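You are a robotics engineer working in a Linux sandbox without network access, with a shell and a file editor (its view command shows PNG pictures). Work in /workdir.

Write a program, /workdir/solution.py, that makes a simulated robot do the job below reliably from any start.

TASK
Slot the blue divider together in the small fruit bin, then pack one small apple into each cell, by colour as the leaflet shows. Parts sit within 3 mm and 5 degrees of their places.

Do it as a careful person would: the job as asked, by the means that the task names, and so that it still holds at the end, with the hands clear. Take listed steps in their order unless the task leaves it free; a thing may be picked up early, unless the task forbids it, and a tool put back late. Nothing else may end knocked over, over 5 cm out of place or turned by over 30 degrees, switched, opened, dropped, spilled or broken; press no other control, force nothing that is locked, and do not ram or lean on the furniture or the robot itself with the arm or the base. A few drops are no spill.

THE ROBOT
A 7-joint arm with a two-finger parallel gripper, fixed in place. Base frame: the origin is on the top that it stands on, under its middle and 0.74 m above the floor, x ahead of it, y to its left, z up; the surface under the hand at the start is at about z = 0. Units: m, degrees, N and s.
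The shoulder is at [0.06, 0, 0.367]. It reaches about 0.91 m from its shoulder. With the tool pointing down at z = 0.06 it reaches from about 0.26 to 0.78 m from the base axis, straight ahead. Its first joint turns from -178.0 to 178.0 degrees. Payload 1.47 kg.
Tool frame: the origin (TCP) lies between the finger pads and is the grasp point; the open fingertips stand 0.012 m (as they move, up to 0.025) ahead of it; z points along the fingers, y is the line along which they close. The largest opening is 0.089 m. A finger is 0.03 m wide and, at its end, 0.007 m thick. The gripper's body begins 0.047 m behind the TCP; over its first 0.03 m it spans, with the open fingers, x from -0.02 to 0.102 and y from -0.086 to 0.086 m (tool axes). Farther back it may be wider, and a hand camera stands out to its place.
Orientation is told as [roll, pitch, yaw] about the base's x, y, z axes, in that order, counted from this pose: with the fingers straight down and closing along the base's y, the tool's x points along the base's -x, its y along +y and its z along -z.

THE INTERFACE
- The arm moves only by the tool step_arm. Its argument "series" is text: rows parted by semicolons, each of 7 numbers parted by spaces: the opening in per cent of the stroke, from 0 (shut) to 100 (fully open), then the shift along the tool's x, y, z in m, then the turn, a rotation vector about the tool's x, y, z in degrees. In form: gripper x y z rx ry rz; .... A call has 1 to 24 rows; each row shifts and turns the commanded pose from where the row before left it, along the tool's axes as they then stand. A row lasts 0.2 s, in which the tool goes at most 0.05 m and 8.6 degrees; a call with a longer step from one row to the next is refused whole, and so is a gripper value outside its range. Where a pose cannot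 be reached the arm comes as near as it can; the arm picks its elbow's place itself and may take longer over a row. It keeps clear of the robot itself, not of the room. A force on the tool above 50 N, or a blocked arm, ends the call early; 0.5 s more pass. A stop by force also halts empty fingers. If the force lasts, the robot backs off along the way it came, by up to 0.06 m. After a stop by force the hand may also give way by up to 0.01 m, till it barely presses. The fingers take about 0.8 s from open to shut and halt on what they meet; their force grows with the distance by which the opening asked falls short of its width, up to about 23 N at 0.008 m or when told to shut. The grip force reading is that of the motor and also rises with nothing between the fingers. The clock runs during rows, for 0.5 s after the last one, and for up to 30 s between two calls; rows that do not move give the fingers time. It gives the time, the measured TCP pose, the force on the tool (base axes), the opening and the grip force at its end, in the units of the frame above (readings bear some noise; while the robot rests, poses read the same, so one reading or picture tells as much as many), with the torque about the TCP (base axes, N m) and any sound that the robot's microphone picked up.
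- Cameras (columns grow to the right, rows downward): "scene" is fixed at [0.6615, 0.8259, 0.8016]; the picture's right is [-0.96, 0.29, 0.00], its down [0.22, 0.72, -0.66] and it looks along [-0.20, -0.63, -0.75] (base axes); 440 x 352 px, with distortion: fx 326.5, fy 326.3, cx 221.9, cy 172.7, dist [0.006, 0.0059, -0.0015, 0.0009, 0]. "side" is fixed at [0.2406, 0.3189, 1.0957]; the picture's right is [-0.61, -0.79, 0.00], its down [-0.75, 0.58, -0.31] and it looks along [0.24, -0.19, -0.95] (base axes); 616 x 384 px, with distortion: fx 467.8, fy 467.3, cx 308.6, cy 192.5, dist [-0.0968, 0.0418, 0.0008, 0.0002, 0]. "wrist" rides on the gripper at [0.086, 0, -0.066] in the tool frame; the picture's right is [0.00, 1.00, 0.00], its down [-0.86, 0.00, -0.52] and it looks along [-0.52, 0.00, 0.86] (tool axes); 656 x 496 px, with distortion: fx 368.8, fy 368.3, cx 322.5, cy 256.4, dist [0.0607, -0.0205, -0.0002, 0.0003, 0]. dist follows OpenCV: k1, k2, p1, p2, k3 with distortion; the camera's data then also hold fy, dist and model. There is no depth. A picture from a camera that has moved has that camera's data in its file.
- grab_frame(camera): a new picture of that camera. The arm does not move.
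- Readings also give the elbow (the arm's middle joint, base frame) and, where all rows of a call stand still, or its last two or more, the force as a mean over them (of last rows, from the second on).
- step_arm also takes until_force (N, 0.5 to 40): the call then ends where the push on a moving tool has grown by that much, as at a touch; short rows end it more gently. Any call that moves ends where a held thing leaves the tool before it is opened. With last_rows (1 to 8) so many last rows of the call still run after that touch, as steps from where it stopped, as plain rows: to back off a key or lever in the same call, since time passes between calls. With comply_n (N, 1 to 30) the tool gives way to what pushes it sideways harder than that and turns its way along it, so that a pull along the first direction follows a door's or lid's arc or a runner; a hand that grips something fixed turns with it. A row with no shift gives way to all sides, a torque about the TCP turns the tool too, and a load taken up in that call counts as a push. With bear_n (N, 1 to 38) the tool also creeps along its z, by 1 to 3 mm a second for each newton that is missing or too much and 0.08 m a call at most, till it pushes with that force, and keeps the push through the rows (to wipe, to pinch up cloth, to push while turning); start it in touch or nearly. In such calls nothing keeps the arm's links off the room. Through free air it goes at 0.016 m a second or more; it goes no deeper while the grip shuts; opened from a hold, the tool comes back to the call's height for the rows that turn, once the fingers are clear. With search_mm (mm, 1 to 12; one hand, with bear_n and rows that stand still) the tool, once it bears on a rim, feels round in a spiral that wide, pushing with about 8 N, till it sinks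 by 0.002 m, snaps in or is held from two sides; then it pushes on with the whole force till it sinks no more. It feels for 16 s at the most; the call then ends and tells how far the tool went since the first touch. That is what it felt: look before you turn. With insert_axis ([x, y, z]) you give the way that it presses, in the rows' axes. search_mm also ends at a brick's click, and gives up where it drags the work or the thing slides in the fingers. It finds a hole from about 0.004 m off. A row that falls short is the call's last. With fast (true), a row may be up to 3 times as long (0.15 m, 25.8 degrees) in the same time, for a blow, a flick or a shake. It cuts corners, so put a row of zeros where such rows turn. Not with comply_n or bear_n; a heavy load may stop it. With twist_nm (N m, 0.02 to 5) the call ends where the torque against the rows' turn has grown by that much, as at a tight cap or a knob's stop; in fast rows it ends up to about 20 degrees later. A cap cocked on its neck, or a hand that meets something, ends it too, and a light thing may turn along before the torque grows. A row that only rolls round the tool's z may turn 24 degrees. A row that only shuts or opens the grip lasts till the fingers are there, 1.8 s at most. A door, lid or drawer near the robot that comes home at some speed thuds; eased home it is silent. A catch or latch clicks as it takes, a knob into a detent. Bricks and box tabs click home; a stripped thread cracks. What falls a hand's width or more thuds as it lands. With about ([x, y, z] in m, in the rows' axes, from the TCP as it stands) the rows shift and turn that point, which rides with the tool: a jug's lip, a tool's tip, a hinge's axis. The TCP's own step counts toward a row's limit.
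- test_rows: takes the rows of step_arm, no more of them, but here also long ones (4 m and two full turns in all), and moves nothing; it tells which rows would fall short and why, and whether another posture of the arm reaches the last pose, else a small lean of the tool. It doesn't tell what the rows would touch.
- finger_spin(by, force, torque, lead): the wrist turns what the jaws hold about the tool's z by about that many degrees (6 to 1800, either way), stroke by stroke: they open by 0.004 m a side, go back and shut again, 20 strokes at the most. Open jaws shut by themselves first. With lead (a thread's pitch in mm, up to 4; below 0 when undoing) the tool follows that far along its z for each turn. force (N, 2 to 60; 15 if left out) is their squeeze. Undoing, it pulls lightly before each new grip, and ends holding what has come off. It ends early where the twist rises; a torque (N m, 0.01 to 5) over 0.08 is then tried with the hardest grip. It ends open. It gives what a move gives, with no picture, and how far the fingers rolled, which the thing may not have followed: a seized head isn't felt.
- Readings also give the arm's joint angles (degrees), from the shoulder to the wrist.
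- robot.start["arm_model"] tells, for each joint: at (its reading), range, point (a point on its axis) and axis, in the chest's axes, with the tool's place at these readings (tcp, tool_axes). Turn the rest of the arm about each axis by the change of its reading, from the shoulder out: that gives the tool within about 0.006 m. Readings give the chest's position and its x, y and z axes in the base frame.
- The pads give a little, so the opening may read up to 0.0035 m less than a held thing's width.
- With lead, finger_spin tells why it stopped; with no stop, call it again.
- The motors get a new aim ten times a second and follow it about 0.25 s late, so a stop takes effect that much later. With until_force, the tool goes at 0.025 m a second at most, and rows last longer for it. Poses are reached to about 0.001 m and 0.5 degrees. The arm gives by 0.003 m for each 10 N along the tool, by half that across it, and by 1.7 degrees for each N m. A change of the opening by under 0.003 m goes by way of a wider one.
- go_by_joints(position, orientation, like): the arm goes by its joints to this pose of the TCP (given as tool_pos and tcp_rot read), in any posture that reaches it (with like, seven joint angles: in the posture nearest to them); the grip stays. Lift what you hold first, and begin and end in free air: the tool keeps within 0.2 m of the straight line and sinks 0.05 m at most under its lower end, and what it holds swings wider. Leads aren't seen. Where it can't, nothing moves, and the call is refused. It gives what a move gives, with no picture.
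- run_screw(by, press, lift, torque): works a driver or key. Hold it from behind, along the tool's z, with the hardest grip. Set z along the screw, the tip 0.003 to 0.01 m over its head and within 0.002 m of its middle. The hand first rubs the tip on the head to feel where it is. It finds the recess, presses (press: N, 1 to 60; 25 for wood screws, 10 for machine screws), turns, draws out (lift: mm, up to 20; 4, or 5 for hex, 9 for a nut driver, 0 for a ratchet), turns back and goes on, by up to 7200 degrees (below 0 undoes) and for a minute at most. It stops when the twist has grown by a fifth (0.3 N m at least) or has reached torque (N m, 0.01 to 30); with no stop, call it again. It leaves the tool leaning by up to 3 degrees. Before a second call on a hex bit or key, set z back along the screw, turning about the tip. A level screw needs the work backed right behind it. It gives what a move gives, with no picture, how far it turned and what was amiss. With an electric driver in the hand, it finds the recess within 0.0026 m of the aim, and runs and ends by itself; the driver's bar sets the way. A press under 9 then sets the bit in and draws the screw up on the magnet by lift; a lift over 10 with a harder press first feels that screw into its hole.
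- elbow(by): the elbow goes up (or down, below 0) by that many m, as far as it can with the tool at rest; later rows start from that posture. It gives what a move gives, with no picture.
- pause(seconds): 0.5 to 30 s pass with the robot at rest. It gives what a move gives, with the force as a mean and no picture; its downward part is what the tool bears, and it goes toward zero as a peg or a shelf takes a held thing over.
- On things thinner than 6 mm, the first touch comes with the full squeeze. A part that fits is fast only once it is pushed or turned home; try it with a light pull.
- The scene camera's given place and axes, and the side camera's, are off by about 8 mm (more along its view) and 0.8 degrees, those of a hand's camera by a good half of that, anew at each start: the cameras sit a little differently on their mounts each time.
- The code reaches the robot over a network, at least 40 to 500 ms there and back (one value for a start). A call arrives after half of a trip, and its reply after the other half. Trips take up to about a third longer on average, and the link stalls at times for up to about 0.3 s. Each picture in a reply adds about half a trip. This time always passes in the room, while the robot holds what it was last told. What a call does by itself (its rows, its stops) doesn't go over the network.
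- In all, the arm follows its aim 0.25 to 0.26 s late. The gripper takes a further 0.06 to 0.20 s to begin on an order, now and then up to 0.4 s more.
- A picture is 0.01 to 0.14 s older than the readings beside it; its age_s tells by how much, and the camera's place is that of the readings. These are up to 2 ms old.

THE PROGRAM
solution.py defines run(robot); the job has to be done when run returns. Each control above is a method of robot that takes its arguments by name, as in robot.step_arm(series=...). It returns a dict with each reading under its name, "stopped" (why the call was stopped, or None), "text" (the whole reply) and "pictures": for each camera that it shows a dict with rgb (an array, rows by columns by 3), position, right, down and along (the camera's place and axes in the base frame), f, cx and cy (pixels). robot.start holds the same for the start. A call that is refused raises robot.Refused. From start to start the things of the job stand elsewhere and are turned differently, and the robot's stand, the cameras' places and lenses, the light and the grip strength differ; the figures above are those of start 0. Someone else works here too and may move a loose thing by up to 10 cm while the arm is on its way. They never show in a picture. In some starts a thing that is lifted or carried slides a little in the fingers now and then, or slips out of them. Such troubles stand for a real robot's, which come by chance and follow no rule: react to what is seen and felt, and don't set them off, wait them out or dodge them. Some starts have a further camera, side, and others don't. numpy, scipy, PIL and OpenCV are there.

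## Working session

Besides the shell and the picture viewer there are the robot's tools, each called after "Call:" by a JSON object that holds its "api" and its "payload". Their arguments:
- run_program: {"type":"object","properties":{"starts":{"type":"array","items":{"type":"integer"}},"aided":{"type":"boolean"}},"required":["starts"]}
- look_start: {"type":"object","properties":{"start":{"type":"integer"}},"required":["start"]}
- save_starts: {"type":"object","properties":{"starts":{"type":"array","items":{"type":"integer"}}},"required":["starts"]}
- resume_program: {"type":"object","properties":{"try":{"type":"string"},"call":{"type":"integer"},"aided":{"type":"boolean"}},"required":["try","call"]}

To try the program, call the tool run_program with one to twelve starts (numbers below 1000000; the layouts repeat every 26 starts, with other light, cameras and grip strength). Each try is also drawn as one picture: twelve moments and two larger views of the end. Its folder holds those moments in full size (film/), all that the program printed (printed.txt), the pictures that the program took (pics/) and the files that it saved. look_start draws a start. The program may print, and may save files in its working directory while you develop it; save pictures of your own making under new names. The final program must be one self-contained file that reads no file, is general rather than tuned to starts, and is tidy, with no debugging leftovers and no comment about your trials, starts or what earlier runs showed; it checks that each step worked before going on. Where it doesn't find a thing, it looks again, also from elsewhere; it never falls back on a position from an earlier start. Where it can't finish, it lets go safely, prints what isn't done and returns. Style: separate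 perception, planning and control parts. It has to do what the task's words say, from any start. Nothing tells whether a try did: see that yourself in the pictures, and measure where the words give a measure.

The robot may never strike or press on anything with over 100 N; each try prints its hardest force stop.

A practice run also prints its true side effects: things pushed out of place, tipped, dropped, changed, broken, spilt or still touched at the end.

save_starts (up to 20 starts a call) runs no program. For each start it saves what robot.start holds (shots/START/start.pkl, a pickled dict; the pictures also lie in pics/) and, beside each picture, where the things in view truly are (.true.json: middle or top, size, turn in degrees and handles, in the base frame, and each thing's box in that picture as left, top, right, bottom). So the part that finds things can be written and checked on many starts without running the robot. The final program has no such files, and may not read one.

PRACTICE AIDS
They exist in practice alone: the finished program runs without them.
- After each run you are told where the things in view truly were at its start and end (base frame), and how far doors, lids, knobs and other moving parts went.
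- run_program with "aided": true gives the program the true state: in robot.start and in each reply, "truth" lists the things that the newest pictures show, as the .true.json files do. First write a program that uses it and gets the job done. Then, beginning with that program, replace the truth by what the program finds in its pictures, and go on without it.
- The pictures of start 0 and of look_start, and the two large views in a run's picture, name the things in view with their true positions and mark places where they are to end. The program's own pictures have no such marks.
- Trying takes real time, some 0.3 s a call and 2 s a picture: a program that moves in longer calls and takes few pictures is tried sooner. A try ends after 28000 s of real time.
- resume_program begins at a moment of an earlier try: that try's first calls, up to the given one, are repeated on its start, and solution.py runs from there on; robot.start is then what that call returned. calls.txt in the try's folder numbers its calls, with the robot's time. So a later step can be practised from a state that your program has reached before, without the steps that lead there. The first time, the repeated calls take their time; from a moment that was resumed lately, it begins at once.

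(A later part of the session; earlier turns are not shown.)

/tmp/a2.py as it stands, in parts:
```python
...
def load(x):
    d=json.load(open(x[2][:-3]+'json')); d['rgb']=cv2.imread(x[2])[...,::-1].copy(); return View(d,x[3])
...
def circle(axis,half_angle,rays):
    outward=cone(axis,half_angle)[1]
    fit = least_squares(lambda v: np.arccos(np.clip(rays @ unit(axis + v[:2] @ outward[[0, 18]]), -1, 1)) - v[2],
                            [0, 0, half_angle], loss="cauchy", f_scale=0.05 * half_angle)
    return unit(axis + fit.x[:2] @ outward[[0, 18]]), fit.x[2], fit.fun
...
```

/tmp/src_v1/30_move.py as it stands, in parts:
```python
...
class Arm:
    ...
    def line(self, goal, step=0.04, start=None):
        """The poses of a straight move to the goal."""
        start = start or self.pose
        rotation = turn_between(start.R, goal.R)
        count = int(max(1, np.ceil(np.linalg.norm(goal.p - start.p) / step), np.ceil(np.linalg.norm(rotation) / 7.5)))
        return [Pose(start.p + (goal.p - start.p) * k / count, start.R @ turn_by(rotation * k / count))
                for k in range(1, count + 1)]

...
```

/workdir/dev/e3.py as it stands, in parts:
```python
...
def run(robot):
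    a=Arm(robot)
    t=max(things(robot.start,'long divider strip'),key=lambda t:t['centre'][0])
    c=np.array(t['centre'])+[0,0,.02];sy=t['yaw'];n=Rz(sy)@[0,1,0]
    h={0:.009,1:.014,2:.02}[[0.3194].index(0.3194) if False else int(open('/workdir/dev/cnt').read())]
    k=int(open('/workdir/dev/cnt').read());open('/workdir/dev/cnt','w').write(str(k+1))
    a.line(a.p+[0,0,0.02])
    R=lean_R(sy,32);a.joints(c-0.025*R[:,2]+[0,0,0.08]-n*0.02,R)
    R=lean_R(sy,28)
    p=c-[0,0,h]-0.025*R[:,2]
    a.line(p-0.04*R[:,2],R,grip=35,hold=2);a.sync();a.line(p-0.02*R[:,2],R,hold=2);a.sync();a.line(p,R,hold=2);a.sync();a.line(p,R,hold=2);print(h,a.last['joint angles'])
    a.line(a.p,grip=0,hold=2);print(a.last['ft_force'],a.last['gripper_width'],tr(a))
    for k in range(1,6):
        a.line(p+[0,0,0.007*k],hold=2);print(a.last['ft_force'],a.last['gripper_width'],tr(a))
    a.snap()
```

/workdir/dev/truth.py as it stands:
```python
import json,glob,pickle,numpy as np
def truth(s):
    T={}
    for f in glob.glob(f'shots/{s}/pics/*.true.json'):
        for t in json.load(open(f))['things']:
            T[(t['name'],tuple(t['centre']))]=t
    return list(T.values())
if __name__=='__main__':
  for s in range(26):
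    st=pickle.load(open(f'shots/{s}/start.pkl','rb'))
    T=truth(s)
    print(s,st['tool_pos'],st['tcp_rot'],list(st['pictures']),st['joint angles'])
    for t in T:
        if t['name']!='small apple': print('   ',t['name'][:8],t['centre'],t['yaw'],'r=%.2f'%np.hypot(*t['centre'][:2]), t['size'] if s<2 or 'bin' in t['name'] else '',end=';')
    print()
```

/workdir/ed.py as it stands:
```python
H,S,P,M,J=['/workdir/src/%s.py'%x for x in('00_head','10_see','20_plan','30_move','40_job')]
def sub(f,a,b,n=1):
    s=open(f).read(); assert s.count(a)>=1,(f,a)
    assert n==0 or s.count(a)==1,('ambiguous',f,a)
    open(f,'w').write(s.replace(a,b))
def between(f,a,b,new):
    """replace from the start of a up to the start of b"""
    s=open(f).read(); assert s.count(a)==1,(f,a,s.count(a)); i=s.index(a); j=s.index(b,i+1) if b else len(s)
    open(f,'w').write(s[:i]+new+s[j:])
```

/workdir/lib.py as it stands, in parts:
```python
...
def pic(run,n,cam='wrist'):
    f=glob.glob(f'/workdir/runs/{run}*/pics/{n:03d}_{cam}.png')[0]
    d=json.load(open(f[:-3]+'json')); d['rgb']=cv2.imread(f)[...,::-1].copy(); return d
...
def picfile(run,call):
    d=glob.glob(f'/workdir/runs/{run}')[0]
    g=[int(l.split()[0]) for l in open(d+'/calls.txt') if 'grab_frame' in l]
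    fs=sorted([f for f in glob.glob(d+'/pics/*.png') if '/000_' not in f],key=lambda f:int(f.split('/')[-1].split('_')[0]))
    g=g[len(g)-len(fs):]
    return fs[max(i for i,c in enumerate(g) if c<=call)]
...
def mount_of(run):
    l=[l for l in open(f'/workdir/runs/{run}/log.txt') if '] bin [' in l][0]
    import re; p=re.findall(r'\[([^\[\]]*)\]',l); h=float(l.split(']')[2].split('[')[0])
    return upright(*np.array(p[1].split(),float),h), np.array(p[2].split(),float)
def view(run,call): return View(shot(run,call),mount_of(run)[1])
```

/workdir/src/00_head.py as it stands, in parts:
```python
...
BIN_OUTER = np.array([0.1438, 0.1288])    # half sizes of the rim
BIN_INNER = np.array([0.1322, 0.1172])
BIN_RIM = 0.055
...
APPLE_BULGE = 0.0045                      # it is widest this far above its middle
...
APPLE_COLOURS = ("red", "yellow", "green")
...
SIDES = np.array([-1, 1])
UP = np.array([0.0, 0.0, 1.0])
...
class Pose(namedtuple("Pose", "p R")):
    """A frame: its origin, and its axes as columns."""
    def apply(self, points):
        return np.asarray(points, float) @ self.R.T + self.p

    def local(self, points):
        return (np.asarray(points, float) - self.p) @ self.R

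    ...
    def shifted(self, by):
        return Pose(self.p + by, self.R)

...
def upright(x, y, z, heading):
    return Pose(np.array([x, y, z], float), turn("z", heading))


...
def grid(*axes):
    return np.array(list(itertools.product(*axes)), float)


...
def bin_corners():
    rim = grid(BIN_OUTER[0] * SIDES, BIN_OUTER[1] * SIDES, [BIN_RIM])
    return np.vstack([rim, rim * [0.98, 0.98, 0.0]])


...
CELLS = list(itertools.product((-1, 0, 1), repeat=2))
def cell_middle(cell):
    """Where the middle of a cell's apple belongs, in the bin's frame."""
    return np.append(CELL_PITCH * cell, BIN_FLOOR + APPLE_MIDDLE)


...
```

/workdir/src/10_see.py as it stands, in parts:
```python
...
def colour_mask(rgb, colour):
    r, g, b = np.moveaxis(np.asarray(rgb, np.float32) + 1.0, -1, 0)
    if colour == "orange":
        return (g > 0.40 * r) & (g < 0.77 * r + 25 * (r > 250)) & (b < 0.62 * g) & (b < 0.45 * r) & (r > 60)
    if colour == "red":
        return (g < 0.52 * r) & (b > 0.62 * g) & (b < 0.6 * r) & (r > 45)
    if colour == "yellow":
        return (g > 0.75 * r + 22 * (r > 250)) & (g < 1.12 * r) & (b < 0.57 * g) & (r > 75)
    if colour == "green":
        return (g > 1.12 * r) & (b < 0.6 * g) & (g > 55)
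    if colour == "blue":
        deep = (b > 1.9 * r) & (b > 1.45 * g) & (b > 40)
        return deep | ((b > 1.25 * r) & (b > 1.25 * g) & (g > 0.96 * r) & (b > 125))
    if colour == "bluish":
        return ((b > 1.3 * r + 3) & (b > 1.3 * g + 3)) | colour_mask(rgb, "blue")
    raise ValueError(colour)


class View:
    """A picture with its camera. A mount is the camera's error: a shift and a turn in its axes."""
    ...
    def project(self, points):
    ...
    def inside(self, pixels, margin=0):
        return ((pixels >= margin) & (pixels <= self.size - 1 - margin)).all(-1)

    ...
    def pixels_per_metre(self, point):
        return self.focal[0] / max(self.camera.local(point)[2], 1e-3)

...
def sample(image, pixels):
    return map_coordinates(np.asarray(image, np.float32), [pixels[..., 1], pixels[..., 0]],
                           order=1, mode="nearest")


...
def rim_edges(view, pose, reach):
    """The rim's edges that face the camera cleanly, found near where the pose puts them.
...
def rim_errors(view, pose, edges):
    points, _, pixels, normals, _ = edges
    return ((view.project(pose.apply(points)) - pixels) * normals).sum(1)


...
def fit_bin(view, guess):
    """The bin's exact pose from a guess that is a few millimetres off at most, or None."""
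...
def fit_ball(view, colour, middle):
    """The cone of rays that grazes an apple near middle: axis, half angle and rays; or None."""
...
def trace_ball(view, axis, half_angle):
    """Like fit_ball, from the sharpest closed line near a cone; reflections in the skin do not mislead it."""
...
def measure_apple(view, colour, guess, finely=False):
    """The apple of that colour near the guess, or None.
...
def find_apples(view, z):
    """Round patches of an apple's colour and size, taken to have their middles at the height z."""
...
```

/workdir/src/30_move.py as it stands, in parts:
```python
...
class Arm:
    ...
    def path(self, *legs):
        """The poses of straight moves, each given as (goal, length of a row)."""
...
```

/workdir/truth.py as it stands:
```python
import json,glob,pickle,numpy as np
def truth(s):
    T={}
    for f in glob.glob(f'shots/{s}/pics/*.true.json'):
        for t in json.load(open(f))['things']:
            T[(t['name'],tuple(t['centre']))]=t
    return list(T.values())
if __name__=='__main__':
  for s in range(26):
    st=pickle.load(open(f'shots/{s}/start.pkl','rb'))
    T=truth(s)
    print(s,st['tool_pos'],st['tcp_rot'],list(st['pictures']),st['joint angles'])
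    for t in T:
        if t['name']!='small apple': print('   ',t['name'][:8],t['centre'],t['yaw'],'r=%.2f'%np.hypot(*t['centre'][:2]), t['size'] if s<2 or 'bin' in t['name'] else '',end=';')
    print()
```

View /tmp/m.png

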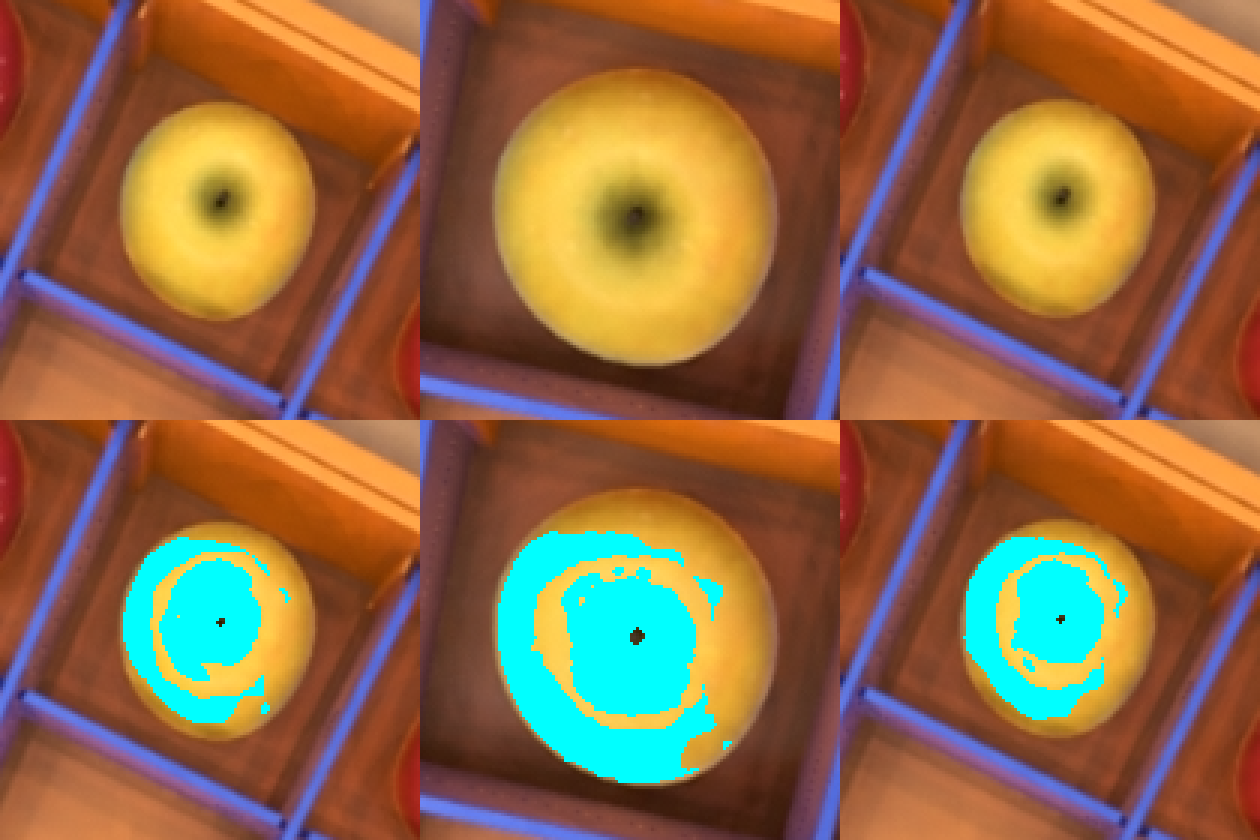

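```bash
cd /workdir && ls runs | tail -50 | tr '\n' ' '; cat > dev/colstat.py <<'EOF'
import sys,re,glob; sys.path.insert(0,'/workdir')
from lib import *
import lib
def calls(run):
    return [int(l.split()[0]) for l in open(f'/workdir/runs/{run}/calls.txt') if 'grab_frame' in l]
for d in sorted(sum([glob.glob('/workdir/runs/%s*'%a) for a in sys.argv[1:]],[])):
    run=d.split('/')[-1]
    try: B,m=mount_of(run)
    except Exception: continue
    L=open(d+'/log.txt').read()
    cs=[int(c) for c in re.findall(r'\[(\d+) \d+s\] bin moved',L)]
    if len(cs)<10: continue
    v=view(run,cs[-1]); B=fit_bin(v,B) or B
    def px(P):
        p=v.project(B.apply(P)); p=p[v.inside(p)]
        return np.stack([sample(v.smooth[...,k],p) for k in range(3)],-1)+1
    al=np.linspace(-.9,.9,30); mid=(BIN_OUTER*0.8+BIN_INNER*0.2)
    rim=px(np.vstack([grid(al*mid[0],SIDES*mid[1],[BIN_RIM]),grid(SIDES*mid[0],al*mid[1],[BIN_RIM])]))
    ring=np.vstack([[r*np.cos(a),r*np.sin(a),np.sqrt(.027**2-r*r)*.9] for r in (.012,.016,.020,.023) for a in np.arange(0,6.28,.15)])
    ys=[px(cell_middle(c)+ring) for c in ((0,1),(0,-1),(1,0),(-1,0))]
    Y=np.vstack(ys)
    # orange pixels: in the rim's outline, away from apples
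    M=np.zeros(v.rgb.shape[:2],np.uint8); cv2.fillConvexPoly(M,cv2.convexHull(v.project(B.apply(bin_corners()[:4]*[.98,.98,1])).astype(np.int32)),1)
    for c in CELLS:
        p=B.apply(cell_middle(c)+[0,0,.004]); cv2.circle(M,tuple(v.project(p).astype(int).tolist()),int(.035*v.pixels_per_metre(p)),0,-1)
    O=v.smooth[M>0]+1; O=O[(O[:,2]<.57*O[:,1])&(O[:,0]>75)]
    f=lambda X,q:np.percentile(X[:,1]/X[:,0],q).round(2)
    print(run,'rim',np.median(rim,0).round(),f(rim,50),'bin99',f(O,[90,99]),'| yellow',np.median(Y,0).round(),f(Y,[10,25,50]),'clip',(Y[:,0]>250).mean().round(2),'share',[colour_mask(y-1,'yellow').mean().round(2).item() for y in ys])
EOF
python3 dev/colstat.py 033 034 035 036 037 039 041
```

```text
032_start52090 033_start52090 034_start52090 035_start78000 035_start78963 035_start79926 035_start80889 035_start81852 035_start82815 035_start83778 035_start84741 036_start85704 036_start86667 036_start87630 036_start88593 036_start90013 036_start90287 036_start90548 036_start90796 037_start104012 037_start104975 037_start105938 037_start106903 037_start107866 037_start108829 037_start109792 037_start110755 037_start111718 037_start112681 037_start113644 037_start114607 038_start107866 039_start130003 039_start130044 039_start130065 039_start130090 040_start156026 040_start156080 040_start156133 040_start156187 040_start156240 040_start156293 040_start156348 040_start156403 040_start156458 040_start156513 040_start156568 040_start156623 041_start156403 041_start156568 035_start78000 rim [219. 143.  66.] 0.65 bin99 [0.65 0.69] | yellow [196. 167.  63.] [0.8  0.82 0.85] clip 0.0 share [0.87, 1.0, 1.0, 1.0]
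035_start79926 rim [181. 116.  52.] 0.64 bin99 [0.64 0.67] | yellow [163. 141.  51.] [0.8  0.83 0.86] clip 0.0 share [1.0, 0.91, 0.99, 1.0]
035_start80889 rim [212. 136.  62.] 0.65 bin99 [0.65 0.68] | yellow [189. 170.  63.] [0.82 0.85 0.88] clip 0.0 share [0.93, 1.0, 1.0, 1.0]
035_start81852 rim [206. 138.  64.] 0.67 bin99 [0.66 0.68] | yellow [189. 170.  66.] [0.83 0.86 0.89] clip 0.0 share [0.99, 1.0, 1.0, 1.0]
035_start82815 rim [254. 169.  79.] 0.67 bin99 [0.68 0.75] | yellow [247. 209.  79.] [0.77 0.82 0.85] clip 0.41 share [0.61, 0.94, 0.99, 0.98]
035_start83778 rim [232. 153.  67.] 0.66 bin99 [0.66 0.67] | yellow [213. 190.  72.] [0.84 0.87 0.9 ] clip 0.0 share [1.0, 1.0, 1.0, 1.0]
035_start84741 rim [254. 176.  84.] 0.69 bin99 [0.69 0.74] | yellow [235. 217.  86.] [0.86 0.89 0.93] clip 0.04 share [0.99, 1.0, 1.0, 1.0]
036_start85704 rim [224. 137.  59.] 0.62 bin99 [0.61 0.64] | yellow [201. 170.  60.] [0.78 0.81 0.84] clip 0.0 share [0.78, 1.0, 1.0, 1.0]
036_start86667 rim [212. 136.  59.] 0.64 bin99 [0.64 0.66] | yellow [191. 170.  63.] [0.82 0.85 0.88] clip 0.0 share [0.93, 1.0, 1.0, 1.0]
036_start87630 rim [255. 179.  87.] 0.7 bin99 [0.69 0.76] | yellow [246. 219.  88.] [0.82 0.85 0.89] clip 0.35 share [1.0, 0.95, 1.0, 0.99]
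036_start88593 rim [227. 144.  65.] 0.63 bin99 [0.63 0.65] | yellow [208. 177.  67.] [0.79 0.82 0.86] clip 0.0 share [0.79, 1.0, 1.0, 1.0]
036_start90013 rim [213. 139.  59.] 0.65 bin99 [0.65 0.66] | yellow [187. 168.  62.] [0.82 0.86 0.89] clip 0.0 share [0.93, 1.0, 1.0, 1.0]
036_start90287 rim [212. 139.  64.] 0.65 bin99 [0.65 0.66] | yellow [189. 170.  66.] [0.83 0.86 0.9 ] clip 0.0 share [0.93, 1.0, 1.0, 1.0]
036_start90548 rim [237. 155.  67.] 0.65 bin99 [0.65 0.68] | yellow [208. 186.  70.] [0.84 0.87 0.89] clip 0.0 share [0.99, 1.0, 1.0, 1.0]
036_start90796 rim [254. 166.  79.] 0.66 bin99 [0.66 0.72] | yellow [236. 200.  73.] [0.78 0.81 0.84] clip 0.2 share [0.55, 1.0, 1.0, 0.93]
037_start104012 rim [215. 134.  58.] 0.63 bin99 [0.62 0.65] | yellow [195. 168.  61.] [0.79 0.83 0.86] clip 0.0 share [0.87, 1.0, 0.97, 0.96]
037_start104975 rim [244. 161.  77.] 0.66 bin99 [0.65 0.68] | yellow [229. 202.  81.] [0.83 0.85 0.89] clip 0.0 share [0.99, 1.0, 1.0, 1.0]
037_start105938 rim [234. 148.  68.] 0.64 bin99 [0.65 0.68] | yellow [211. 182.  72.] [0.8  0.84 0.87] clip 0.0 share [0.88, 1.0, 1.0, 1.0]
037_start106903 rim [252. 168.  79.] 0.67 bin99 [0.66 0.69] | yellow [232. 209.  85.] [0.82 0.86 0.9 ] clip 0.0 share [0.93, 1.0, 1.0, 1.0]
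037_start107866 rim [228. 150.  65.] 0.66 bin99 [0.65 0.68] | yellow [205. 184.  70.] [0.82 0.86 0.89] clip 0.0 share [0.93, 1.0, 1.0, 1.0]
037_start108829 rim [205. 126.  58.] 0.62 bin99 [0.61 0.64] | yellow [184. 155.  59.] [0.78 0.81 0.84] clip 0.0 share [0.8, 1.0, 0.97, 1.0]
037_start109792 rim [220. 146.  72.] 0.67 bin99 [0.66 0.68] | yellow [205. 182.  72.] [0.83 0.86 0.89] clip 0.0 share [0.95, 1.0, 1.0, 1.0]
037_start110755 rim [225. 142.  59.] 0.63 bin99 [0.63 0.66] | yellow [203. 175.  64.] [0.81 0.83 0.87] clip 0.0 share [0.93, 1.0, 1.0, 1.0]
037_start111718 rim [249. 173.  83.] 0.69 bin99 [0.69 0.73] | yellow [231. 214.  86.] [0.85 0.89 0.93] clip 0.0 share [1.0, 1.0, 1.0, 1.0]
037_start112681 rim [224. 137.  62.] 0.61 bin99 [0.62 0.63] | yellow [201. 168.  64.] [0.78 0.81 0.84] clip 0.0 share [0.8, 1.0, 0.99, 1.0]
037_start113644 rim [210. 137.  62.] 0.66 bin99 [0.66 0.67] | yellow [185. 168.  63.] [0.84 0.87 0.9 ] clip 0.0 share [1.0, 1.0, 1.0, 1.0]
037_start114607 rim [216. 144.  69.] 0.67 bin99 [0.67 0.68] | yellow [194. 179.  76.] [0.84 0.88 0.91] clip 0.0 share [1.0, 1.0, 1.0, 1.0]
039_start130003 rim [221. 139.  60.] 0.63 bin99 [0.63 0.67] | yellow [195. 167.  62.] [0.79 0.82 0.86] clip 0.0 share [0.88, 1.0, 0.99, 1.0]
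039_start130044 rim [237. 157.  70.] 0.66 bin99 [0.65 0.68] | yellow [211. 190.  73.] [0.84 0.87 0.9 ] clip 0.0 share [0.95, 1.0, 1.0, 1.0]
039_start130065 rim [208. 137.  61.] 0.66 bin99 [0.66 0.67] | yellow [189. 169.  65.] [0.84 0.87 0.9 ] clip 0.0 share [0.99, 1.0, 1.0, 1.0]
039_start130090 rim [218. 143.  63.] 0.66 bin99 [0.66 0.7 ] | yellow [195. 175.  67.] [0.81 0.86 0.89] clip 0.0 share [0.9, 1.0, 1.0, 1.0]
041_start156403 rim [255. 174.  80.] 0.68 bin99 [0.68 0.75] | yellow [250. 209.  77.] [0.76 0.8  0.84] clip 0.5 share [0.48, 0.92, 0.96, 0.85]
041_start156568 rim [230. 147.  66.] 0.64 bin99 [0.63 0.65] | yellow [205. 183.  69.] [0.8  0.84 0.88] clip 0.0 share [0.95, 0.98, 1.0, 0.96]
```

```bash
cd /workdir && cat > dev/colstat2.py <<'EOF'
import sys,re,glob; sys.path.insert(0,'/workdir')
from lib import *
YY=[];OO=[]
for run in '035_start82815 035_start84741 036_start87630 036_start90796 037_start106903 037_start111718 041_start156403'.split():
    d='/workdir/runs/'+run
    B,m=mount_of(run)
    L=open(d+'/log.txt').read()
    cs=[int(c) for c in re.findall(r'\[(\d+) \d+s\] (?:bin moved|close)',L)]
    Ys=[];Os=[]
    for k,c in enumerate(cs):
        v=view(run,c); B=fit_bin(v,B) or B
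        def px(P):
            p=v.project(B.apply(P)); p=p[v.inside(p)]
            return np.stack([sample(v.smooth[...,k],p) for k in range(3)],-1)+1
        if c>=cs[-2]:
            ring=np.vstack([[r*np.cos(a),r*np.sin(a),np.sqrt(.027**2-r*r)*.9] for r in (.012,.016,.020,.023) for a in np.arange(0,6.28,.05)])
            Ys+= [px(cell_middle(c)+ring) for c in ((0,1),(0,-1),(1,0),(-1,0))]
        if k<6:
            M=np.zeros(v.rgb.shape[:2],np.uint8); cv2.fillConvexPoly(M,cv2.convexHull(v.project(B.apply(bin_corners()[:4]*[.98,.98,1])).astype(np.int32)),1)
            Os.append(v.smooth[M>0]+1)
    Y=np.vstack(Ys);O=np.vstack(Os); Y=Y[Y[:,0]>250];O=O[O[:,0]>250]
    if len(Y) and len(O): print(run,len(Y),len(O),'Y g',np.percentile(Y[:,1],[2,10,50]).round(),'b/g',np.percentile(Y[:,2]/Y[:,1],[50,90,98]).round(2),'| O g',np.percentile(O[:,1],[50,90,99,100]).round(), 'b/g(g>192)',(O[:,1]>192).sum(),np.percentile(np.append((O[:,2]/O[:,1])[O[:,1]>192],1),[1,10,50]).round(2))
    YY.append(Y);OO.append(O)
Y=np.vstack(YY);O=np.vstack(OO)
im=np.zeros((130,130,3))
for X,k in ((Y,1),(O,2)):
    H=np.histogram2d(X[:,2],X[:,1],[np.arange(20,151),np.arange(126,257)])[0]; im[...,k]=np.log1p(H)/np.log1p(H.max())*255
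im=cv2.resize(im,None,fx=5,fy=5,interpolation=0).astype(np.uint8)
for g in range(140,256,20): cv2.putText(im,str(g),((g-126)*5,12),0,.4,(255,255,255))
for b in range(40,150,20): cv2.putText(im,str(b),(0,(b-20)*5),0,.4,(255,255,255))
cv2.imwrite('/tmp/m.png',im)
EOF
python3 dev/colstat2.py
```

```text
035_start82815 1333 128439 Y g [200. 211. 224.] b/g [0.42 0.49 0.5 ] | O g [162. 177. 190. 195.] b/g(g>192) 496 [0.53 0.53 0.55]
035_start84741 83 1667 Y g [229. 231. 240.] b/g [0.43 0.45 0.45] | O g [180. 182. 183. 184.] b/g(g>192) 0 [1. 1. 1.]
036_start87630 712 110054 Y g [214. 221. 234.] b/g [0.44 0.47 0.48] | O g [172. 185. 204. 213.] b/g(g>192) 4760 [0.48 0.51 0.53]
036_start90796 806 117780 Y g [200. 206. 220.] b/g [0.4  0.43 0.44] | O g [169. 178. 189. 195.] b/g(g>192) 387 [0.5  0.5  0.51]
041_start156403 2036 115964 Y g [193. 206. 220.] b/g [0.4  0.45 0.47] | O g [165. 182. 196. 202.] b/g(g>192) 3649 [0.52 0.53 0.55]
```

View /tmp/m.png

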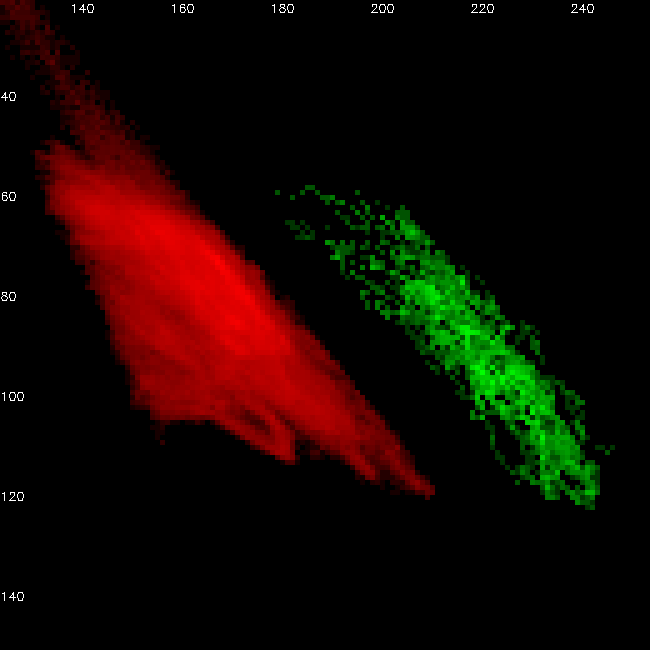

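```bash
cd /workdir && cat > dev/colstat3.py <<'EOF'
import sys,re,glob; sys.path.insert(0,'/workdir')
from lib import *
YY=[];OO=[]
for d in sorted(sum([glob.glob('/workdir/runs/%s*'%a) for a in '035 036 037 039 041'.split()],[])):
    run=d.split('/')[-1]
    try: B,m=mount_of(run)
    except Exception: continue
    L=open(d+'/log.txt').read()
    cs=[int(c) for c in re.findall(r'\[(\d+) \d+s\] (?:bin moved|close)',L)]
    if len(cs)<20: continue
    for k,c in enumerate(cs):
        if not (k<7 and k%2==0 or c>=cs[-2]): continue
        v=view(run,c); B=fit_bin(v,B) or B
        def px(P):
            p=v.project(B.apply(P)); p=p[v.inside(p)]
            return np.stack([sample(v.smooth[...,k],p) for k in range(3)],-1)+1
        if c>=cs[-2]:
            ring=np.vstack([[r*np.cos(a),r*np.sin(a),np.sqrt(.027**2-r*r)*.9] for r in (.012,.016,.020,.023) for a in np.arange(0,6.28,.05)])
            YY+= [px(cell_middle(c)+ring) for c in ((0,1),(0,-1),(1,0),(-1,0))]
        else:
            M=np.zeros(v.rgb.shape[:2],np.uint8); cv2.fillConvexPoly(M,cv2.convexHull(v.project(B.apply(bin_corners()[:4]*[.98,.98,1])).astype(np.int32)),1)
            OO.append(v.smooth[M>0][::3]+1)
Y=np.vstack(YY);O=np.vstack(OO); np.savez('/tmp/yo.npz',Y=Y,O=O)
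Y=Y[Y[:,0]>75];O=O[O[:,0]>75]
im=np.zeros((140,140,3))
for X,k in ((Y,1),(O,2)):
    H=np.histogram2d(X[:,2]/X[:,0],X[:,1]/X[:,0],[np.linspace(0,.7,141),np.linspace(.4,1.1,141)])[0]; im[...,k]=np.log1p(H)/np.log1p(H.max())*255
im=cv2.resize(im,None,fx=5,fy=5,interpolation=0).astype(np.uint8)
for g in np.arange(.5,1.1,.1): cv2.putText(im,'%.1f'%g,(int((g-.4)*1000),12),0,.4,(255,255,255))
for b in np.arange(.1,.7,.1): cv2.putText(im,'%.1f'%b,(0,int(b*1000)),0,.4,(255,255,255))
cv2.line(im,(350,0),(350,700),(255,255,0)); cv2.line(im,(80,0),(80+588,700),(255,0,0))
cv2.imwrite('/tmp/m.png',im)
EOF
python3 dev/colstat3.py
```

```text
(no output)
```

View /tmp/m.png

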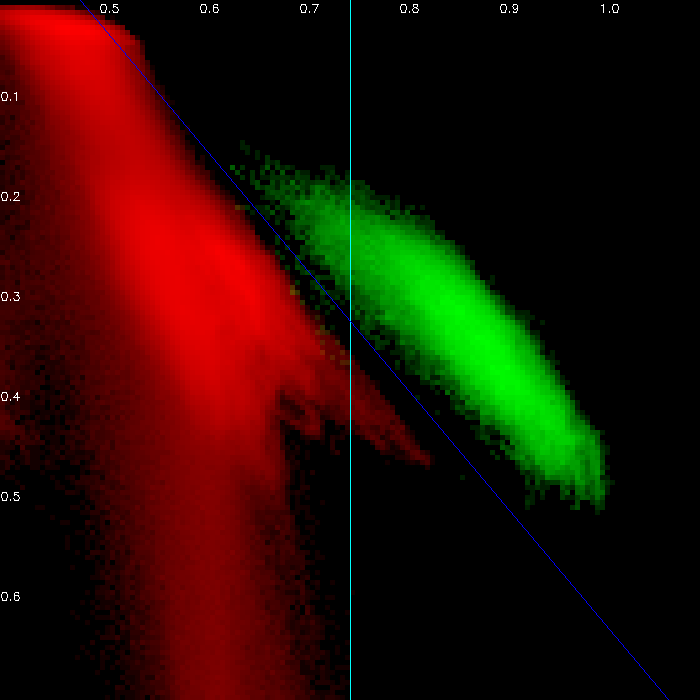

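```bash
cd /workdir && ls dev; ls shots | wc -l; sed -n '/^def read_leaflet/,/^# ---- the strips/p' src/10_see.py; ls runs/041_start156568/pics | head -12
```

```text
appleset.py
cnt
col.py
colstat.py
colstat2.py
colstat3.py
drop.py
e1.py
e2.py
e3.py
e4.py
e5.py
e6.py
e7.py
e8.py
e9.py
finalerr.py
fit0.py
kin.py
lib0.py
meas.py
meas2.py
mock.py
mont.py
moved.py
ref.pkl
resume.py
resume_apples.py
score.py
slid.py
t_scene.py
truth.py
vis0.py
x0.pkl
50
def read_leaflet(view, leaflet):
    """The colour for each (column, row) of the picture "from above" and the colours' order; or None."""
    pitch = CELL_PITCH * PLAN_HALF / BIN_OUTER
    plan = {cell: sheet_colour(view, leaflet, PLAN + pitch * cell, 0.005) for cell in CELLS}
    if None in plan.values():
        return None
    icons = [sheet_colour(view, leaflet, np.array(place), 0.007) for place in STEP_ICONS]
    return plan, list(dict.fromkeys([colour for colour in icons if colour] + list(APPLE_COLOURS)))


def behind_leaflet(view, leaflet, point):
    """Whether the leaflet's sheet is what the view shows in the point's direction."""
    right, up = on_sheet(np.eye(2))
    axes = np.array([right, up, np.cross(right, up)])
    eye, end = leaflet.local([view.camera.p, point]) @ axes.T
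    if eye[2] * end[2] >= 0:
        return False
    x, y, _ = eye + (end - eye) * eye[2] / (eye[2] - end[2])
    return abs(x) < LEAFLET_WIDTH / 2 and 0 < y < LEAFLET_SHEET


# ---- the strips ----------------------------------------------------------------------
000_scene.json
000_scene.png
000_side.json
000_side.png
000_wrist.json
000_wrist.png
006_wrist.json
006_wrist.png
010_wrist.json
010_wrist.png
014_wrist.json
014_wrist.png
```

```bash
cd /workdir && cat dev/appleset.py | head -40; cat dev/t_scene.py | head -40; cat dev/meas2.py | head -60; cat dev/mock.py | head -40; ls runs/037_start104012/pics | grep true | head -3
```

```text
import sys,re,glob,pickle; sys.path.insert(0,'/workdir')
from lib import *
from truth import truth
def nums(s): return np.array(s.split(),float)
D=[]
for d in sorted(glob.glob('/workdir/runs/0[23]*')):
    run=d.split('/')[-1]
    if run[:3] not in ('020','021','022','027','032','035','036'): continue
    try: B,m=mount_of(run)
    except Exception: continue
    T=np.array([t['centre'] for t in truth(int(run.split('start')[1])%26) if t['name']=='small apple'])
    for l in open(d+'/log.txt'):
        g=re.match(r'\[(\d+) \d+s\] (.*)',l)
        if not g: continue
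        call,t=int(g[1]),g[2]
        if t.startswith('bin moved'):
            k=re.match(r'bin moved \[(.*)\] (.*)',t); B=B@upright(*nums(k[1])/1000,float(k[2]))
        k=re.match(r'close \((.*), (.*)\) \[(.*)\] apple-truth \[(.*)\]',t)
        if k:
            cell=(int(k[1]),int(k[2])); p=B.apply(cell_middle(cell)+np.append(nums(k[3]),0)[:3]/1000); tr=p-np.append(nums(k[4]),0)[:3]/1000
            col=['green','yellow','red'][abs(cell[0])+abs(cell[1])]
            D.append(('packed',run,picfile(run,call),m,col,tr,p))
        k=re.match(r'apple (red|yellow|green) \[(.*)\]',t)
        if k:
            p=nums(k[2]); tr=T[np.argmin(np.linalg.norm(T-p,axis=1))]
            if np.linalg.norm(tr-p)<0.012: D.append(('loose',run,picfile(run,call),m,k[1],tr,p))
pickle.dump(D,open('/tmp/appleset.pkl','wb'))
for kind in ('packed','loose'):
    for col in APPLE_COLOURS:
        e=np.array([level_distance(x[5],x[6]) for x in D if x[0]==kind and x[4]==col])*1000
        print(kind,col,len(e),np.percentile(e,[50,90,97,100]))
import sys,os,json,pickle,time;sys.path.insert(0,'dev')
exec(open('src/00_head.py').read()+open('src/10_see.py').read())
from truth import truth
np.set_printoptions(precision=3,suppress=True)
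for s in sorted(map(int,os.listdir('shots'))):
    st=pickle.load(open(f'shots/{s}/start.pkl','rb'));T=truth(s)+truth(s%26);v=View(st['pictures']['scene'])
    g=lambda n:[t for t in T if n in t['name']]
    t0=time.time();b=spot_bin(v);tb=g('bin')[0]
    o='%d bin %s'%(s,None if b is None else '%.0f %.0f'%(1000*np.linalg.norm(b.p[:2]-tb['centre'][:2]),(b.heading-tb['yaw']+90)%180-90))
    L=spot_leaflet(v,np.array(tb['centre']),.5)
    if L is None:o+=' NOLEAF'
    else:
        o+=' leaf sc%.2f'%leaflet_scores(v,np.array([[*L.p[:2],L.heading]]))[0]
        if g('leaflet'): t=g('leaflet')[0];o+=' %.0f %.0f'%(1000*np.linalg.norm(L.apply([0,.0965,0])[:2]-t['centre'][:2]),wrap(L.heading-t['yaw']))
        r=read_leaflet(v,L);o+=' '+(''.join(c[0] for c in r[0].values())+'/'+''.join(c[0] for c in r[1]) if r else 'unread')
    k=lambda p:np.hypot(p[:,0],p[:,1])<1.1
    r=spot_colour(v,'blue',.03,k);o+=' rack %.0f'%(1000*np.linalg.norm(r-np.mean([t['centre'] for t in g('divider')],0)))
    A=np.array([t['centre'] for t in g('small apple')])
    r=spot_colour(v,'purple',.01,k);o+=' tray %s'%(r is not None and round(1000*np.linalg.norm(r-np.median(A,0))))
    F=find_apples(v,.029);d=[np.linalg.norm(A-a.middle,axis=1).min() for a in F]
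    o+=' apples %d false %s'%(sum(x<.04 for x in d),[(a.colour,a.middle[:2]) for a,x in zip(F,d) if x>=.04])
    print(o,'%.1fs'%(time.time()-t0))
import sys,glob,os;sys.path.insert(0,'dev')
from vis0 import *;from mont import mont;from truth import truth
ims=[]
for s in sorted(map(int,os.listdir('shots'))):
    L=[t for t in truth(s) if 'leaflet' in t['name']]
    st=pickle.load(open(f'shots/{s}/start.pkl','rb'))
    if 'side' not in st['pictures']: print('no side',s)
    if not L:continue
    L=L[0];pose=[*L['centre'][:2],0,np.radians(L['yaw'])]
    V=lambda v:toworld([0,0,0,pose[3]],v);a=np.radians(27)
    up=np.array([0,np.sin(a),np.cos(a)])
    ims.append(ortho(st['pictures']['scene'],np.zeros(6),toworld(pose,np.array([-.25,-.0965,0])+up*.33),V([1,0,0]),V(-up),250,180,.002))
cv2.imwrite('pics/m.png',mont(ims,7))
import sys; sys.path.insert(0,'/workdir')
import pickle,numpy as np,runpy,os
from scipy.spatial.transform import Rotation as R
from truth import truth
class Mock:
    class Refused(Exception): pass
    def __init__(s,n):
        s.start=pickle.load(open(f'/workdir/shots/{n}/start.pkl','rb')); s.start['truth']=truth(n)
        s.p=np.array(s.start['tool_pos']); s.R=R.from_euler('xyz',s.start['tcp_rot'],degrees=True).as_matrix()@np.diag([-1,1,-1.]); s.n=0
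    def rep(s):
        s.n+=1
        return dict(tool_pos=s.p.tolist(),tcp_rot=R.from_matrix(s.R@np.diag([-1,1,-1.])).as_euler('xyz',degrees=True).tolist(),gripper_width=0.089,ft_force=[0,0,0],torque=[0,0,0],**{"joint angles":s.start["joint angles"]},stopped=None,text='',time=s.n)
    def step_arm(s,series,**k):
        for row in series.split(';'):
            v=np.array(row.split(),float); assert np.linalg.norm(v[1:4])<=0.05 and np.linalg.norm(v[4:])<=8.6,v
            s.p=s.p+s.R@v[1:4]; s.R=s.R@R.from_rotvec(v[4:],degrees=True).as_matrix()
        return s.rep()
    def go_by_joints(s,position,orientation,like):
        s.p=np.array(position); s.R=R.from_euler('xyz',orientation,degrees=True).as_matrix()@np.diag([-1,1,-1.]); return s.rep()
    def pause(s,seconds): return s.rep()
    def grab_frame(s,camera): return dict(pictures={camera:s.start['pictures'][camera]})
if __name__=='__main__':
    for n in sys.argv[1:]:
        os.chdir('/workdir'); m=Mock(int(n)); os.chdir('/tmp')
        runpy.run_path('/workdir/solution.py')['run'](m); print(n,'ok',m.n)
```

```bash
cd /workdir && python3 - <<'EOF'
from ed import *
sub(S,'''        return (g > 0.75 * r + 22 * (r > 250)) & (g < 1.12 * r) & (b < 0.57 * g) & (r > 75)
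''','''        not_orange = (g > 0.75 * r + 22 * (r > 250)) | ((g > 0.49 * r + 0.84 * b) & (g > 0.64 * r))
        return not_orange & (g < 1.12 * r) & (b < 0.57 * g) & (r > 75)
''')
EOF
cat > dev/yreg.py <<'EOF'
import sys,re,glob; sys.path.insert(0,'/workdir')
import lib; from lib import *
from truth import truth
from multiprocessing import Pool
new=lib.colour_mask
def old(rgb,colour):
    if colour!='yellow': return new(rgb,colour)
    r, g, b = np.moveaxis(np.asarray(rgb, np.float32) + 1.0, -1, 0)
    return (g > 0.75 * r + 22 * (r > 250)) & (g < 1.12 * r) & (b < 0.57 * g) & (r > 75)
lib.APPLE_COLOURS=('yellow',)
def one(d):
    run=d.split('/')[-1]
    try: B,m=mount_of(run)
    except Exception: return
    T=np.array([t['centre'] for t in truth(int(run.split('start')[1])%26) if t['name']=='small apple']+[B.apply(cell_middle(c)) for c in CELLS])
    L=open(d+'/log.txt').read()
    cs=sorted({int(c) for c in re.findall(r'\[(\d+) \d+s\] (?:bin moved|close|apple |strips)',L)})
    R=[]
    for f in (old,new):
        lib.colour_mask=f; good=0; bad=[]
        vs=[('s',View(pic(run,0,'scene')))]+[(c,view(run,c)) for c in cs]
        for c,v in vs:
            for a in find_apples(v,0.030):
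                if np.linalg.norm(T-a.middle,axis=1).min()<(0.04 if c=='s' else 0.015): good+=1
                else: bad.append((c,a.middle[:2].round(2).tolist()))
        R.append((good,len(bad),bad))
    return run,R[0][:2],R[1][:2],[b for b in R[1][2] if b[0] not in [x[0] for x in R[0][2]]]
with Pool(2) as p:
    for r in p.imap(one,sorted(sum([glob.glob('/workdir/runs/%s*'%a) for a in sys.argv[1:]],[]))): print(r,flush=True)
EOF
time python3 dev/yreg.py 035 036 037 041
```

```text
('035_start78000', (51, 0), (54, 0), [])
('035_start78963', (6, 0), (7, 0), [])
('035_start79926', (61, 0), (65, 0), [])
('035_start80889', (107, 0), (110, 0), [])
('035_start81852', (71, 0), (74, 0), [])
('035_start82815', (61, 0), (67, 0), [])
('035_start83778', (59, 0), (60, 0), [])
('035_start84741', (63, 1), (65, 1), [])
('036_start85704', (64, 0), (82, 0), [])
('036_start86667', (75, 0), (78, 0), [])
('036_start87630', (61, 0), (63, 0), [])
('036_start88593', (103, 0), (112, 0), [])
('036_start90013', (50, 0), (53, 0), [])
('036_start90287', (76, 0), (81, 0), [])
('036_start90548', (81, 0), (86, 0), [])
('036_start90796', (51, 0), (61, 0), [])
('037_start104012', (55, 0), (59, 0), [])
('037_start104975', (52, 1), (54, 1), [])
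('037_start105938', (79, 0), (82, 0), [])
('037_start106903', (51, 0), (53, 0), [])
('037_start107866', (66, 0), (67, 0), [])
('037_start108829', (62, 0), (66, 0), [])
('037_start109792', (81, 0), (88, 0), [])
('037_start110755', (72, 0), (75, 0), [])
('037_start111718', (53, 0), (54, 0), [])
('037_start112681', (47, 1), (55, 1), [])
('037_start113644', (51, 0), (54, 0), [])
('037_start114607', (55, 0), (57, 0), [])
('041_start156403', (52, 0), (65, 0), [])
('041_start156568', (54, 0), (56, 0), [])
real	1m24.263s
user	2m21.416s
sys	0m20.410s
```

```bash
cd /workdir && cat > dev/closeset.py <<'EOF'
import sys,re,glob,pickle; sys.path.insert(0,'/workdir')
from lib import *
from truth import truth
def nums(s): return np.array(s.split(),float)
D=[]
for d in sorted(glob.glob('/workdir/runs/0[34]*')):
    run=d.split('/')[-1]
    if run[:3] not in ('035','036','037','039','041'): continue
    try: B,m=mount_of(run)
    except Exception: continue
    tb=np.array([t['centre'] for t in truth(int(run.split('start')[1])%26) if t['name']=='small fruit bin'][0])
    B0=None
    for l in open(d+'/log.txt'):
        g=re.match(r'\[(\d+) \d+s\] (.*)',l)
        if not g: continue
        call,t=int(g[1]),g[2]
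        if t.startswith('bin moved'):
            k=re.match(r'bin moved \[(.*)\] (.*)',t); B=B@upright(*nums(k[1])/1000,float(k[2]))
            if B0 is None: B0=B
        k=re.match(r'close \((.*), (.*)\) \[(.*)\] apple-truth \[(.*)\]',t)
        if k:
            cell=(int(k[1]),int(k[2])); p=B.apply(cell_middle(cell)+np.append(nums(k[3]),0)[:3]/1000); tr=p-np.append(nums(k[4]),0)[:3]/1000
            col=['green','yellow','red'][abs(cell[0])+abs(cell[1])]
            TB=B.shifted((tb-B0.p)*[1,1,0])
            v=view(run,call); a=measure_apple(v,col,B.apply(cell_middle(cell)),True)
            if a is None: print('none',run,call); continue
            e=rim_edges(v,B,4)
            x=least_squares(lambda x:np.append(rim_errors(v,B@upright(*x,0,0),e)/3,x/0.002),[0,0],loss='cauchy',f_scale=.25,x_scale=[.001,.001]).x
            D.append(dict(run=run,call=call,cell=cell,col=col,B=B,TB=TB,tr=tr,p=a.middle,x=x,n=np.bincount(e[1],minlength=2),cam=v.camera,m=m,f=picfile(run,call)))
pickle.dump([{k:(tuple(v) if isinstance(v,Pose) else v) for k,v in d.items()} for d in D],open('/tmp/closeset.pkl','wb'))
EOF
python3 dev/closeset.py; cat > dev/closean.py <<'EOF'
import sys,pickle; sys.path.insert(0,'/workdir')
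from lib import *
D=pickle.load(open('/tmp/closeset.pkl','rb'))
for d in D:
    for k in ('B','TB','cam'): d[k]=Pose(*d[k])
    d['true']=d['TB'].local(d['tr'])[:2]; d['a']=d['B'].local(d['p'])[:2]; d['b']=d['a']-d['x']
def st(name,E):
    E=np.array(E)*1000; print(name,len(E),'mean',E.mean(0).round(2),'sd',E.std(0).round(2),'pct',np.percentile(np.linalg.norm(E,axis=1),[50,90,97,100]).round(2))
if __name__=='__main__':
  for col in APPLE_COLOURS:
    S=[d for d in D if d['col']==col]
    st(col+' now',[d['a']-d['true'] for d in S]); st(col+' rel',[d['b']-d['true'] for d in S])
    st(col+' now cam',[np.append(d['a']-d['true'],0)@d['B'].R.T@d['cam'].R[:,:2] for d in S])
    st(col+' rel cam',[np.append(d['b']-d['true'],0)@d['B'].R.T@d['cam'].R[:,:2] for d in S])
  for c in CELLS:
    S=[d for d in D if d['cell']==c]; st(str(c)+' now',[d['a']-d['true'] for d in S]); st('        rel',[d['b']-d['true'] for d in S])
  st('x',[d['x'] for d in D])
EOF
python3 dev/closean.py
```

```text
red now 220 mean [ 0.03 -0.28] sd [1.09 0.95] pct [1.29 2.2  2.5  2.96]
red rel 220 mean [ 0.   -0.23] sd [1.01 0.89] pct [1.2  1.98 2.29 3.14]
red now cam 220 mean [0.04 0.63] sd [0.99 0.87] pct [1.28 2.18 2.49 2.96]
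red rel cam 220 mean [-0.01  0.45] sd [0.94 0.85] pct [1.19 1.97 2.27 3.14]
yellow now 192 mean [-0.02  0.02] sd [0.65 0.62] pct [0.77 1.38 1.62 1.9 ]
yellow rel 192 mean [-0.08  0.05] sd [0.62 0.62] pct [0.8  1.3  1.45 1.84]
yellow now cam 192 mean [-0.    0.15] sd [0.65 0.6 ] pct [0.76 1.36 1.6  1.88]
yellow rel cam 192 mean [-0.09  0.01] sd [0.64 0.6 ] pct [0.8  1.29 1.44 1.83]
green now 52 mean [0.17 0.17] sd [0.65 0.53] pct [0.74 1.34 1.47 1.48]
green rel 52 mean [0.14 0.28] sd [0.62 0.53] pct [0.69 1.26 1.59 2.44]
green now cam 52 mean [0.25 0.12] sd [0.69 0.45] pct [0.73 1.33 1.46 1.48]
green rel cam 52 mean [ 0.14 -0.05] sd [0.7  0.48] pct [0.68 1.26 1.58 2.43]
(-1, -1) now 68 mean [ 0.48 -0.03] sd [1.13 0.82] pct [1.21 2.23 2.5  2.79]
        rel 68 mean [0.38 0.04] sd [1.01 0.72] pct [1.19 1.82 2.13 2.32]
(-1, 0) now 50 mean [-0.24 -0.04] sd [0.6  0.63] pct [0.83 1.25 1.57 1.9 ]
        rel 50 mean [-0.2   0.05] sd [0.54 0.6 ] pct [0.82 1.12 1.37 1.41]
(-1, 1) now 45 mean [ 0.2  -1.11] sd [0.93 0.85] pct [1.65 2.35 2.48 2.57]
        rel 45 mean [ 0.21 -1.07] sd [0.86 0.77] pct [1.62 2.13 2.29 2.41]
(0, -1) now 44 mean [-0.18  0.04] sd [0.62 0.63] pct [0.77 1.4  1.62 1.8 ]
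        rel 44 mean [-0.3   0.09] sd [0.63 0.66] pct [0.9  1.34 1.49 1.73]
(0, 0) now 52 mean [0.17 0.17] sd [0.65 0.53] pct [0.74 1.34 1.47 1.48]
        rel 52 mean [0.14 0.28] sd [0.62 0.53] pct [0.69 1.26 1.59 2.44]
(0, 1) now 50 mean [0.07 0.28] sd [0.68 0.53] pct [0.69 1.41 1.62 1.66]
        rel 50 mean [-0.02  0.25] sd [0.67 0.57] pct [0.75 1.34 1.61 1.84]
(1, -1) now 47 mean [-0.45  0.1 ] sd [1.   0.84] pct [1.18 2.08 2.41 2.83]
        rel 47 mean [-0.51  0.16] sd [0.94 0.77] pct [1.11 1.95 2.35 2.59]
(1, 0) now 48 mean [ 0.27 -0.19] sd [0.59 0.59] pct [0.82 1.37 1.4  1.42]
        rel 48 mean [ 0.2  -0.18] sd [0.54 0.56] pct [0.76 1.23 1.33 1.38]
(1, 1) now 60 mean [-0.23 -0.25] sd [0.98 0.87] pct [1.18 1.92 2.45 2.96]
        rel 60 mean [-0.19 -0.2 ] sd [0.94 0.8 ] pct [1.1  1.85 2.25 3.14]
x 464 mean [ 0.04 -0.05] sd [0.26 0.28] pct [0.31 0.57 0.71 1.33]
```

```bash
cd /workdir && cat > /tmp/t2.py <<'EOF'
import sys; sys.path.insert(0,'/workdir'); sys.path.insert(0,'/workdir/dev')
from closean import *
S=sorted([d for d in D if d['col']=='red'],key=lambda d:-np.linalg.norm(d['b']-d['true']))[:20]
ims=[]
for d in S:
    v=view(d['run'],d['call']); a=measure_apple(v,'red',d['B'].apply(cell_middle(d['cell'])),True)
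    tr=d['B'].apply(np.append(d['true']+d['x'],0.0305))
    c=v.project(tr+APPLE_BULGE*UP); o=c.astype(int)-64
    im=cv2.resize(np.clip(v.rgb[o[1]:o[1]+128,o[0]:o[0]+128]*1.3,0,255).astype(np.uint8),None,fx=2,fy=2,interpolation=cv2.INTER_CUBIC)
    f=lambda p:tuple(np.round((p-o+.5)*2-.5).astype(int).tolist())
    ball=fit_ball(v,'red',d['B'].apply(cell_middle(d['cell']))+APPLE_BULGE*UP); ax,h,rays=trace_ball(v,ball[0],max(ball[1],.027/.2))
    for p in v.project(v.camera.p+rays): cv2.circle(im,f(p),1,(0,255,0),-1)
    cv2.drawMarker(im,f(c),(0,255,255),0,10); cv2.drawMarker(im,f(v.project(a.middle+APPLE_BULGE*UP)),(255,255,0),1,8)
    cv2.putText(im,'%s %d %.1f'%(d['run'][9:],d['call'],1000*np.linalg.norm(d['b']-d['true'])),(2,12),0,.4,(255,255,255))
    ims.append(im)
cv2.imwrite('/tmp/m.png',np.vstack([np.hstack(ims[i:i+5]) for i in range(0,20,5)])[...,::-1])
EOF
python3 /tmp/t2.py
```

```text
(no output)
```

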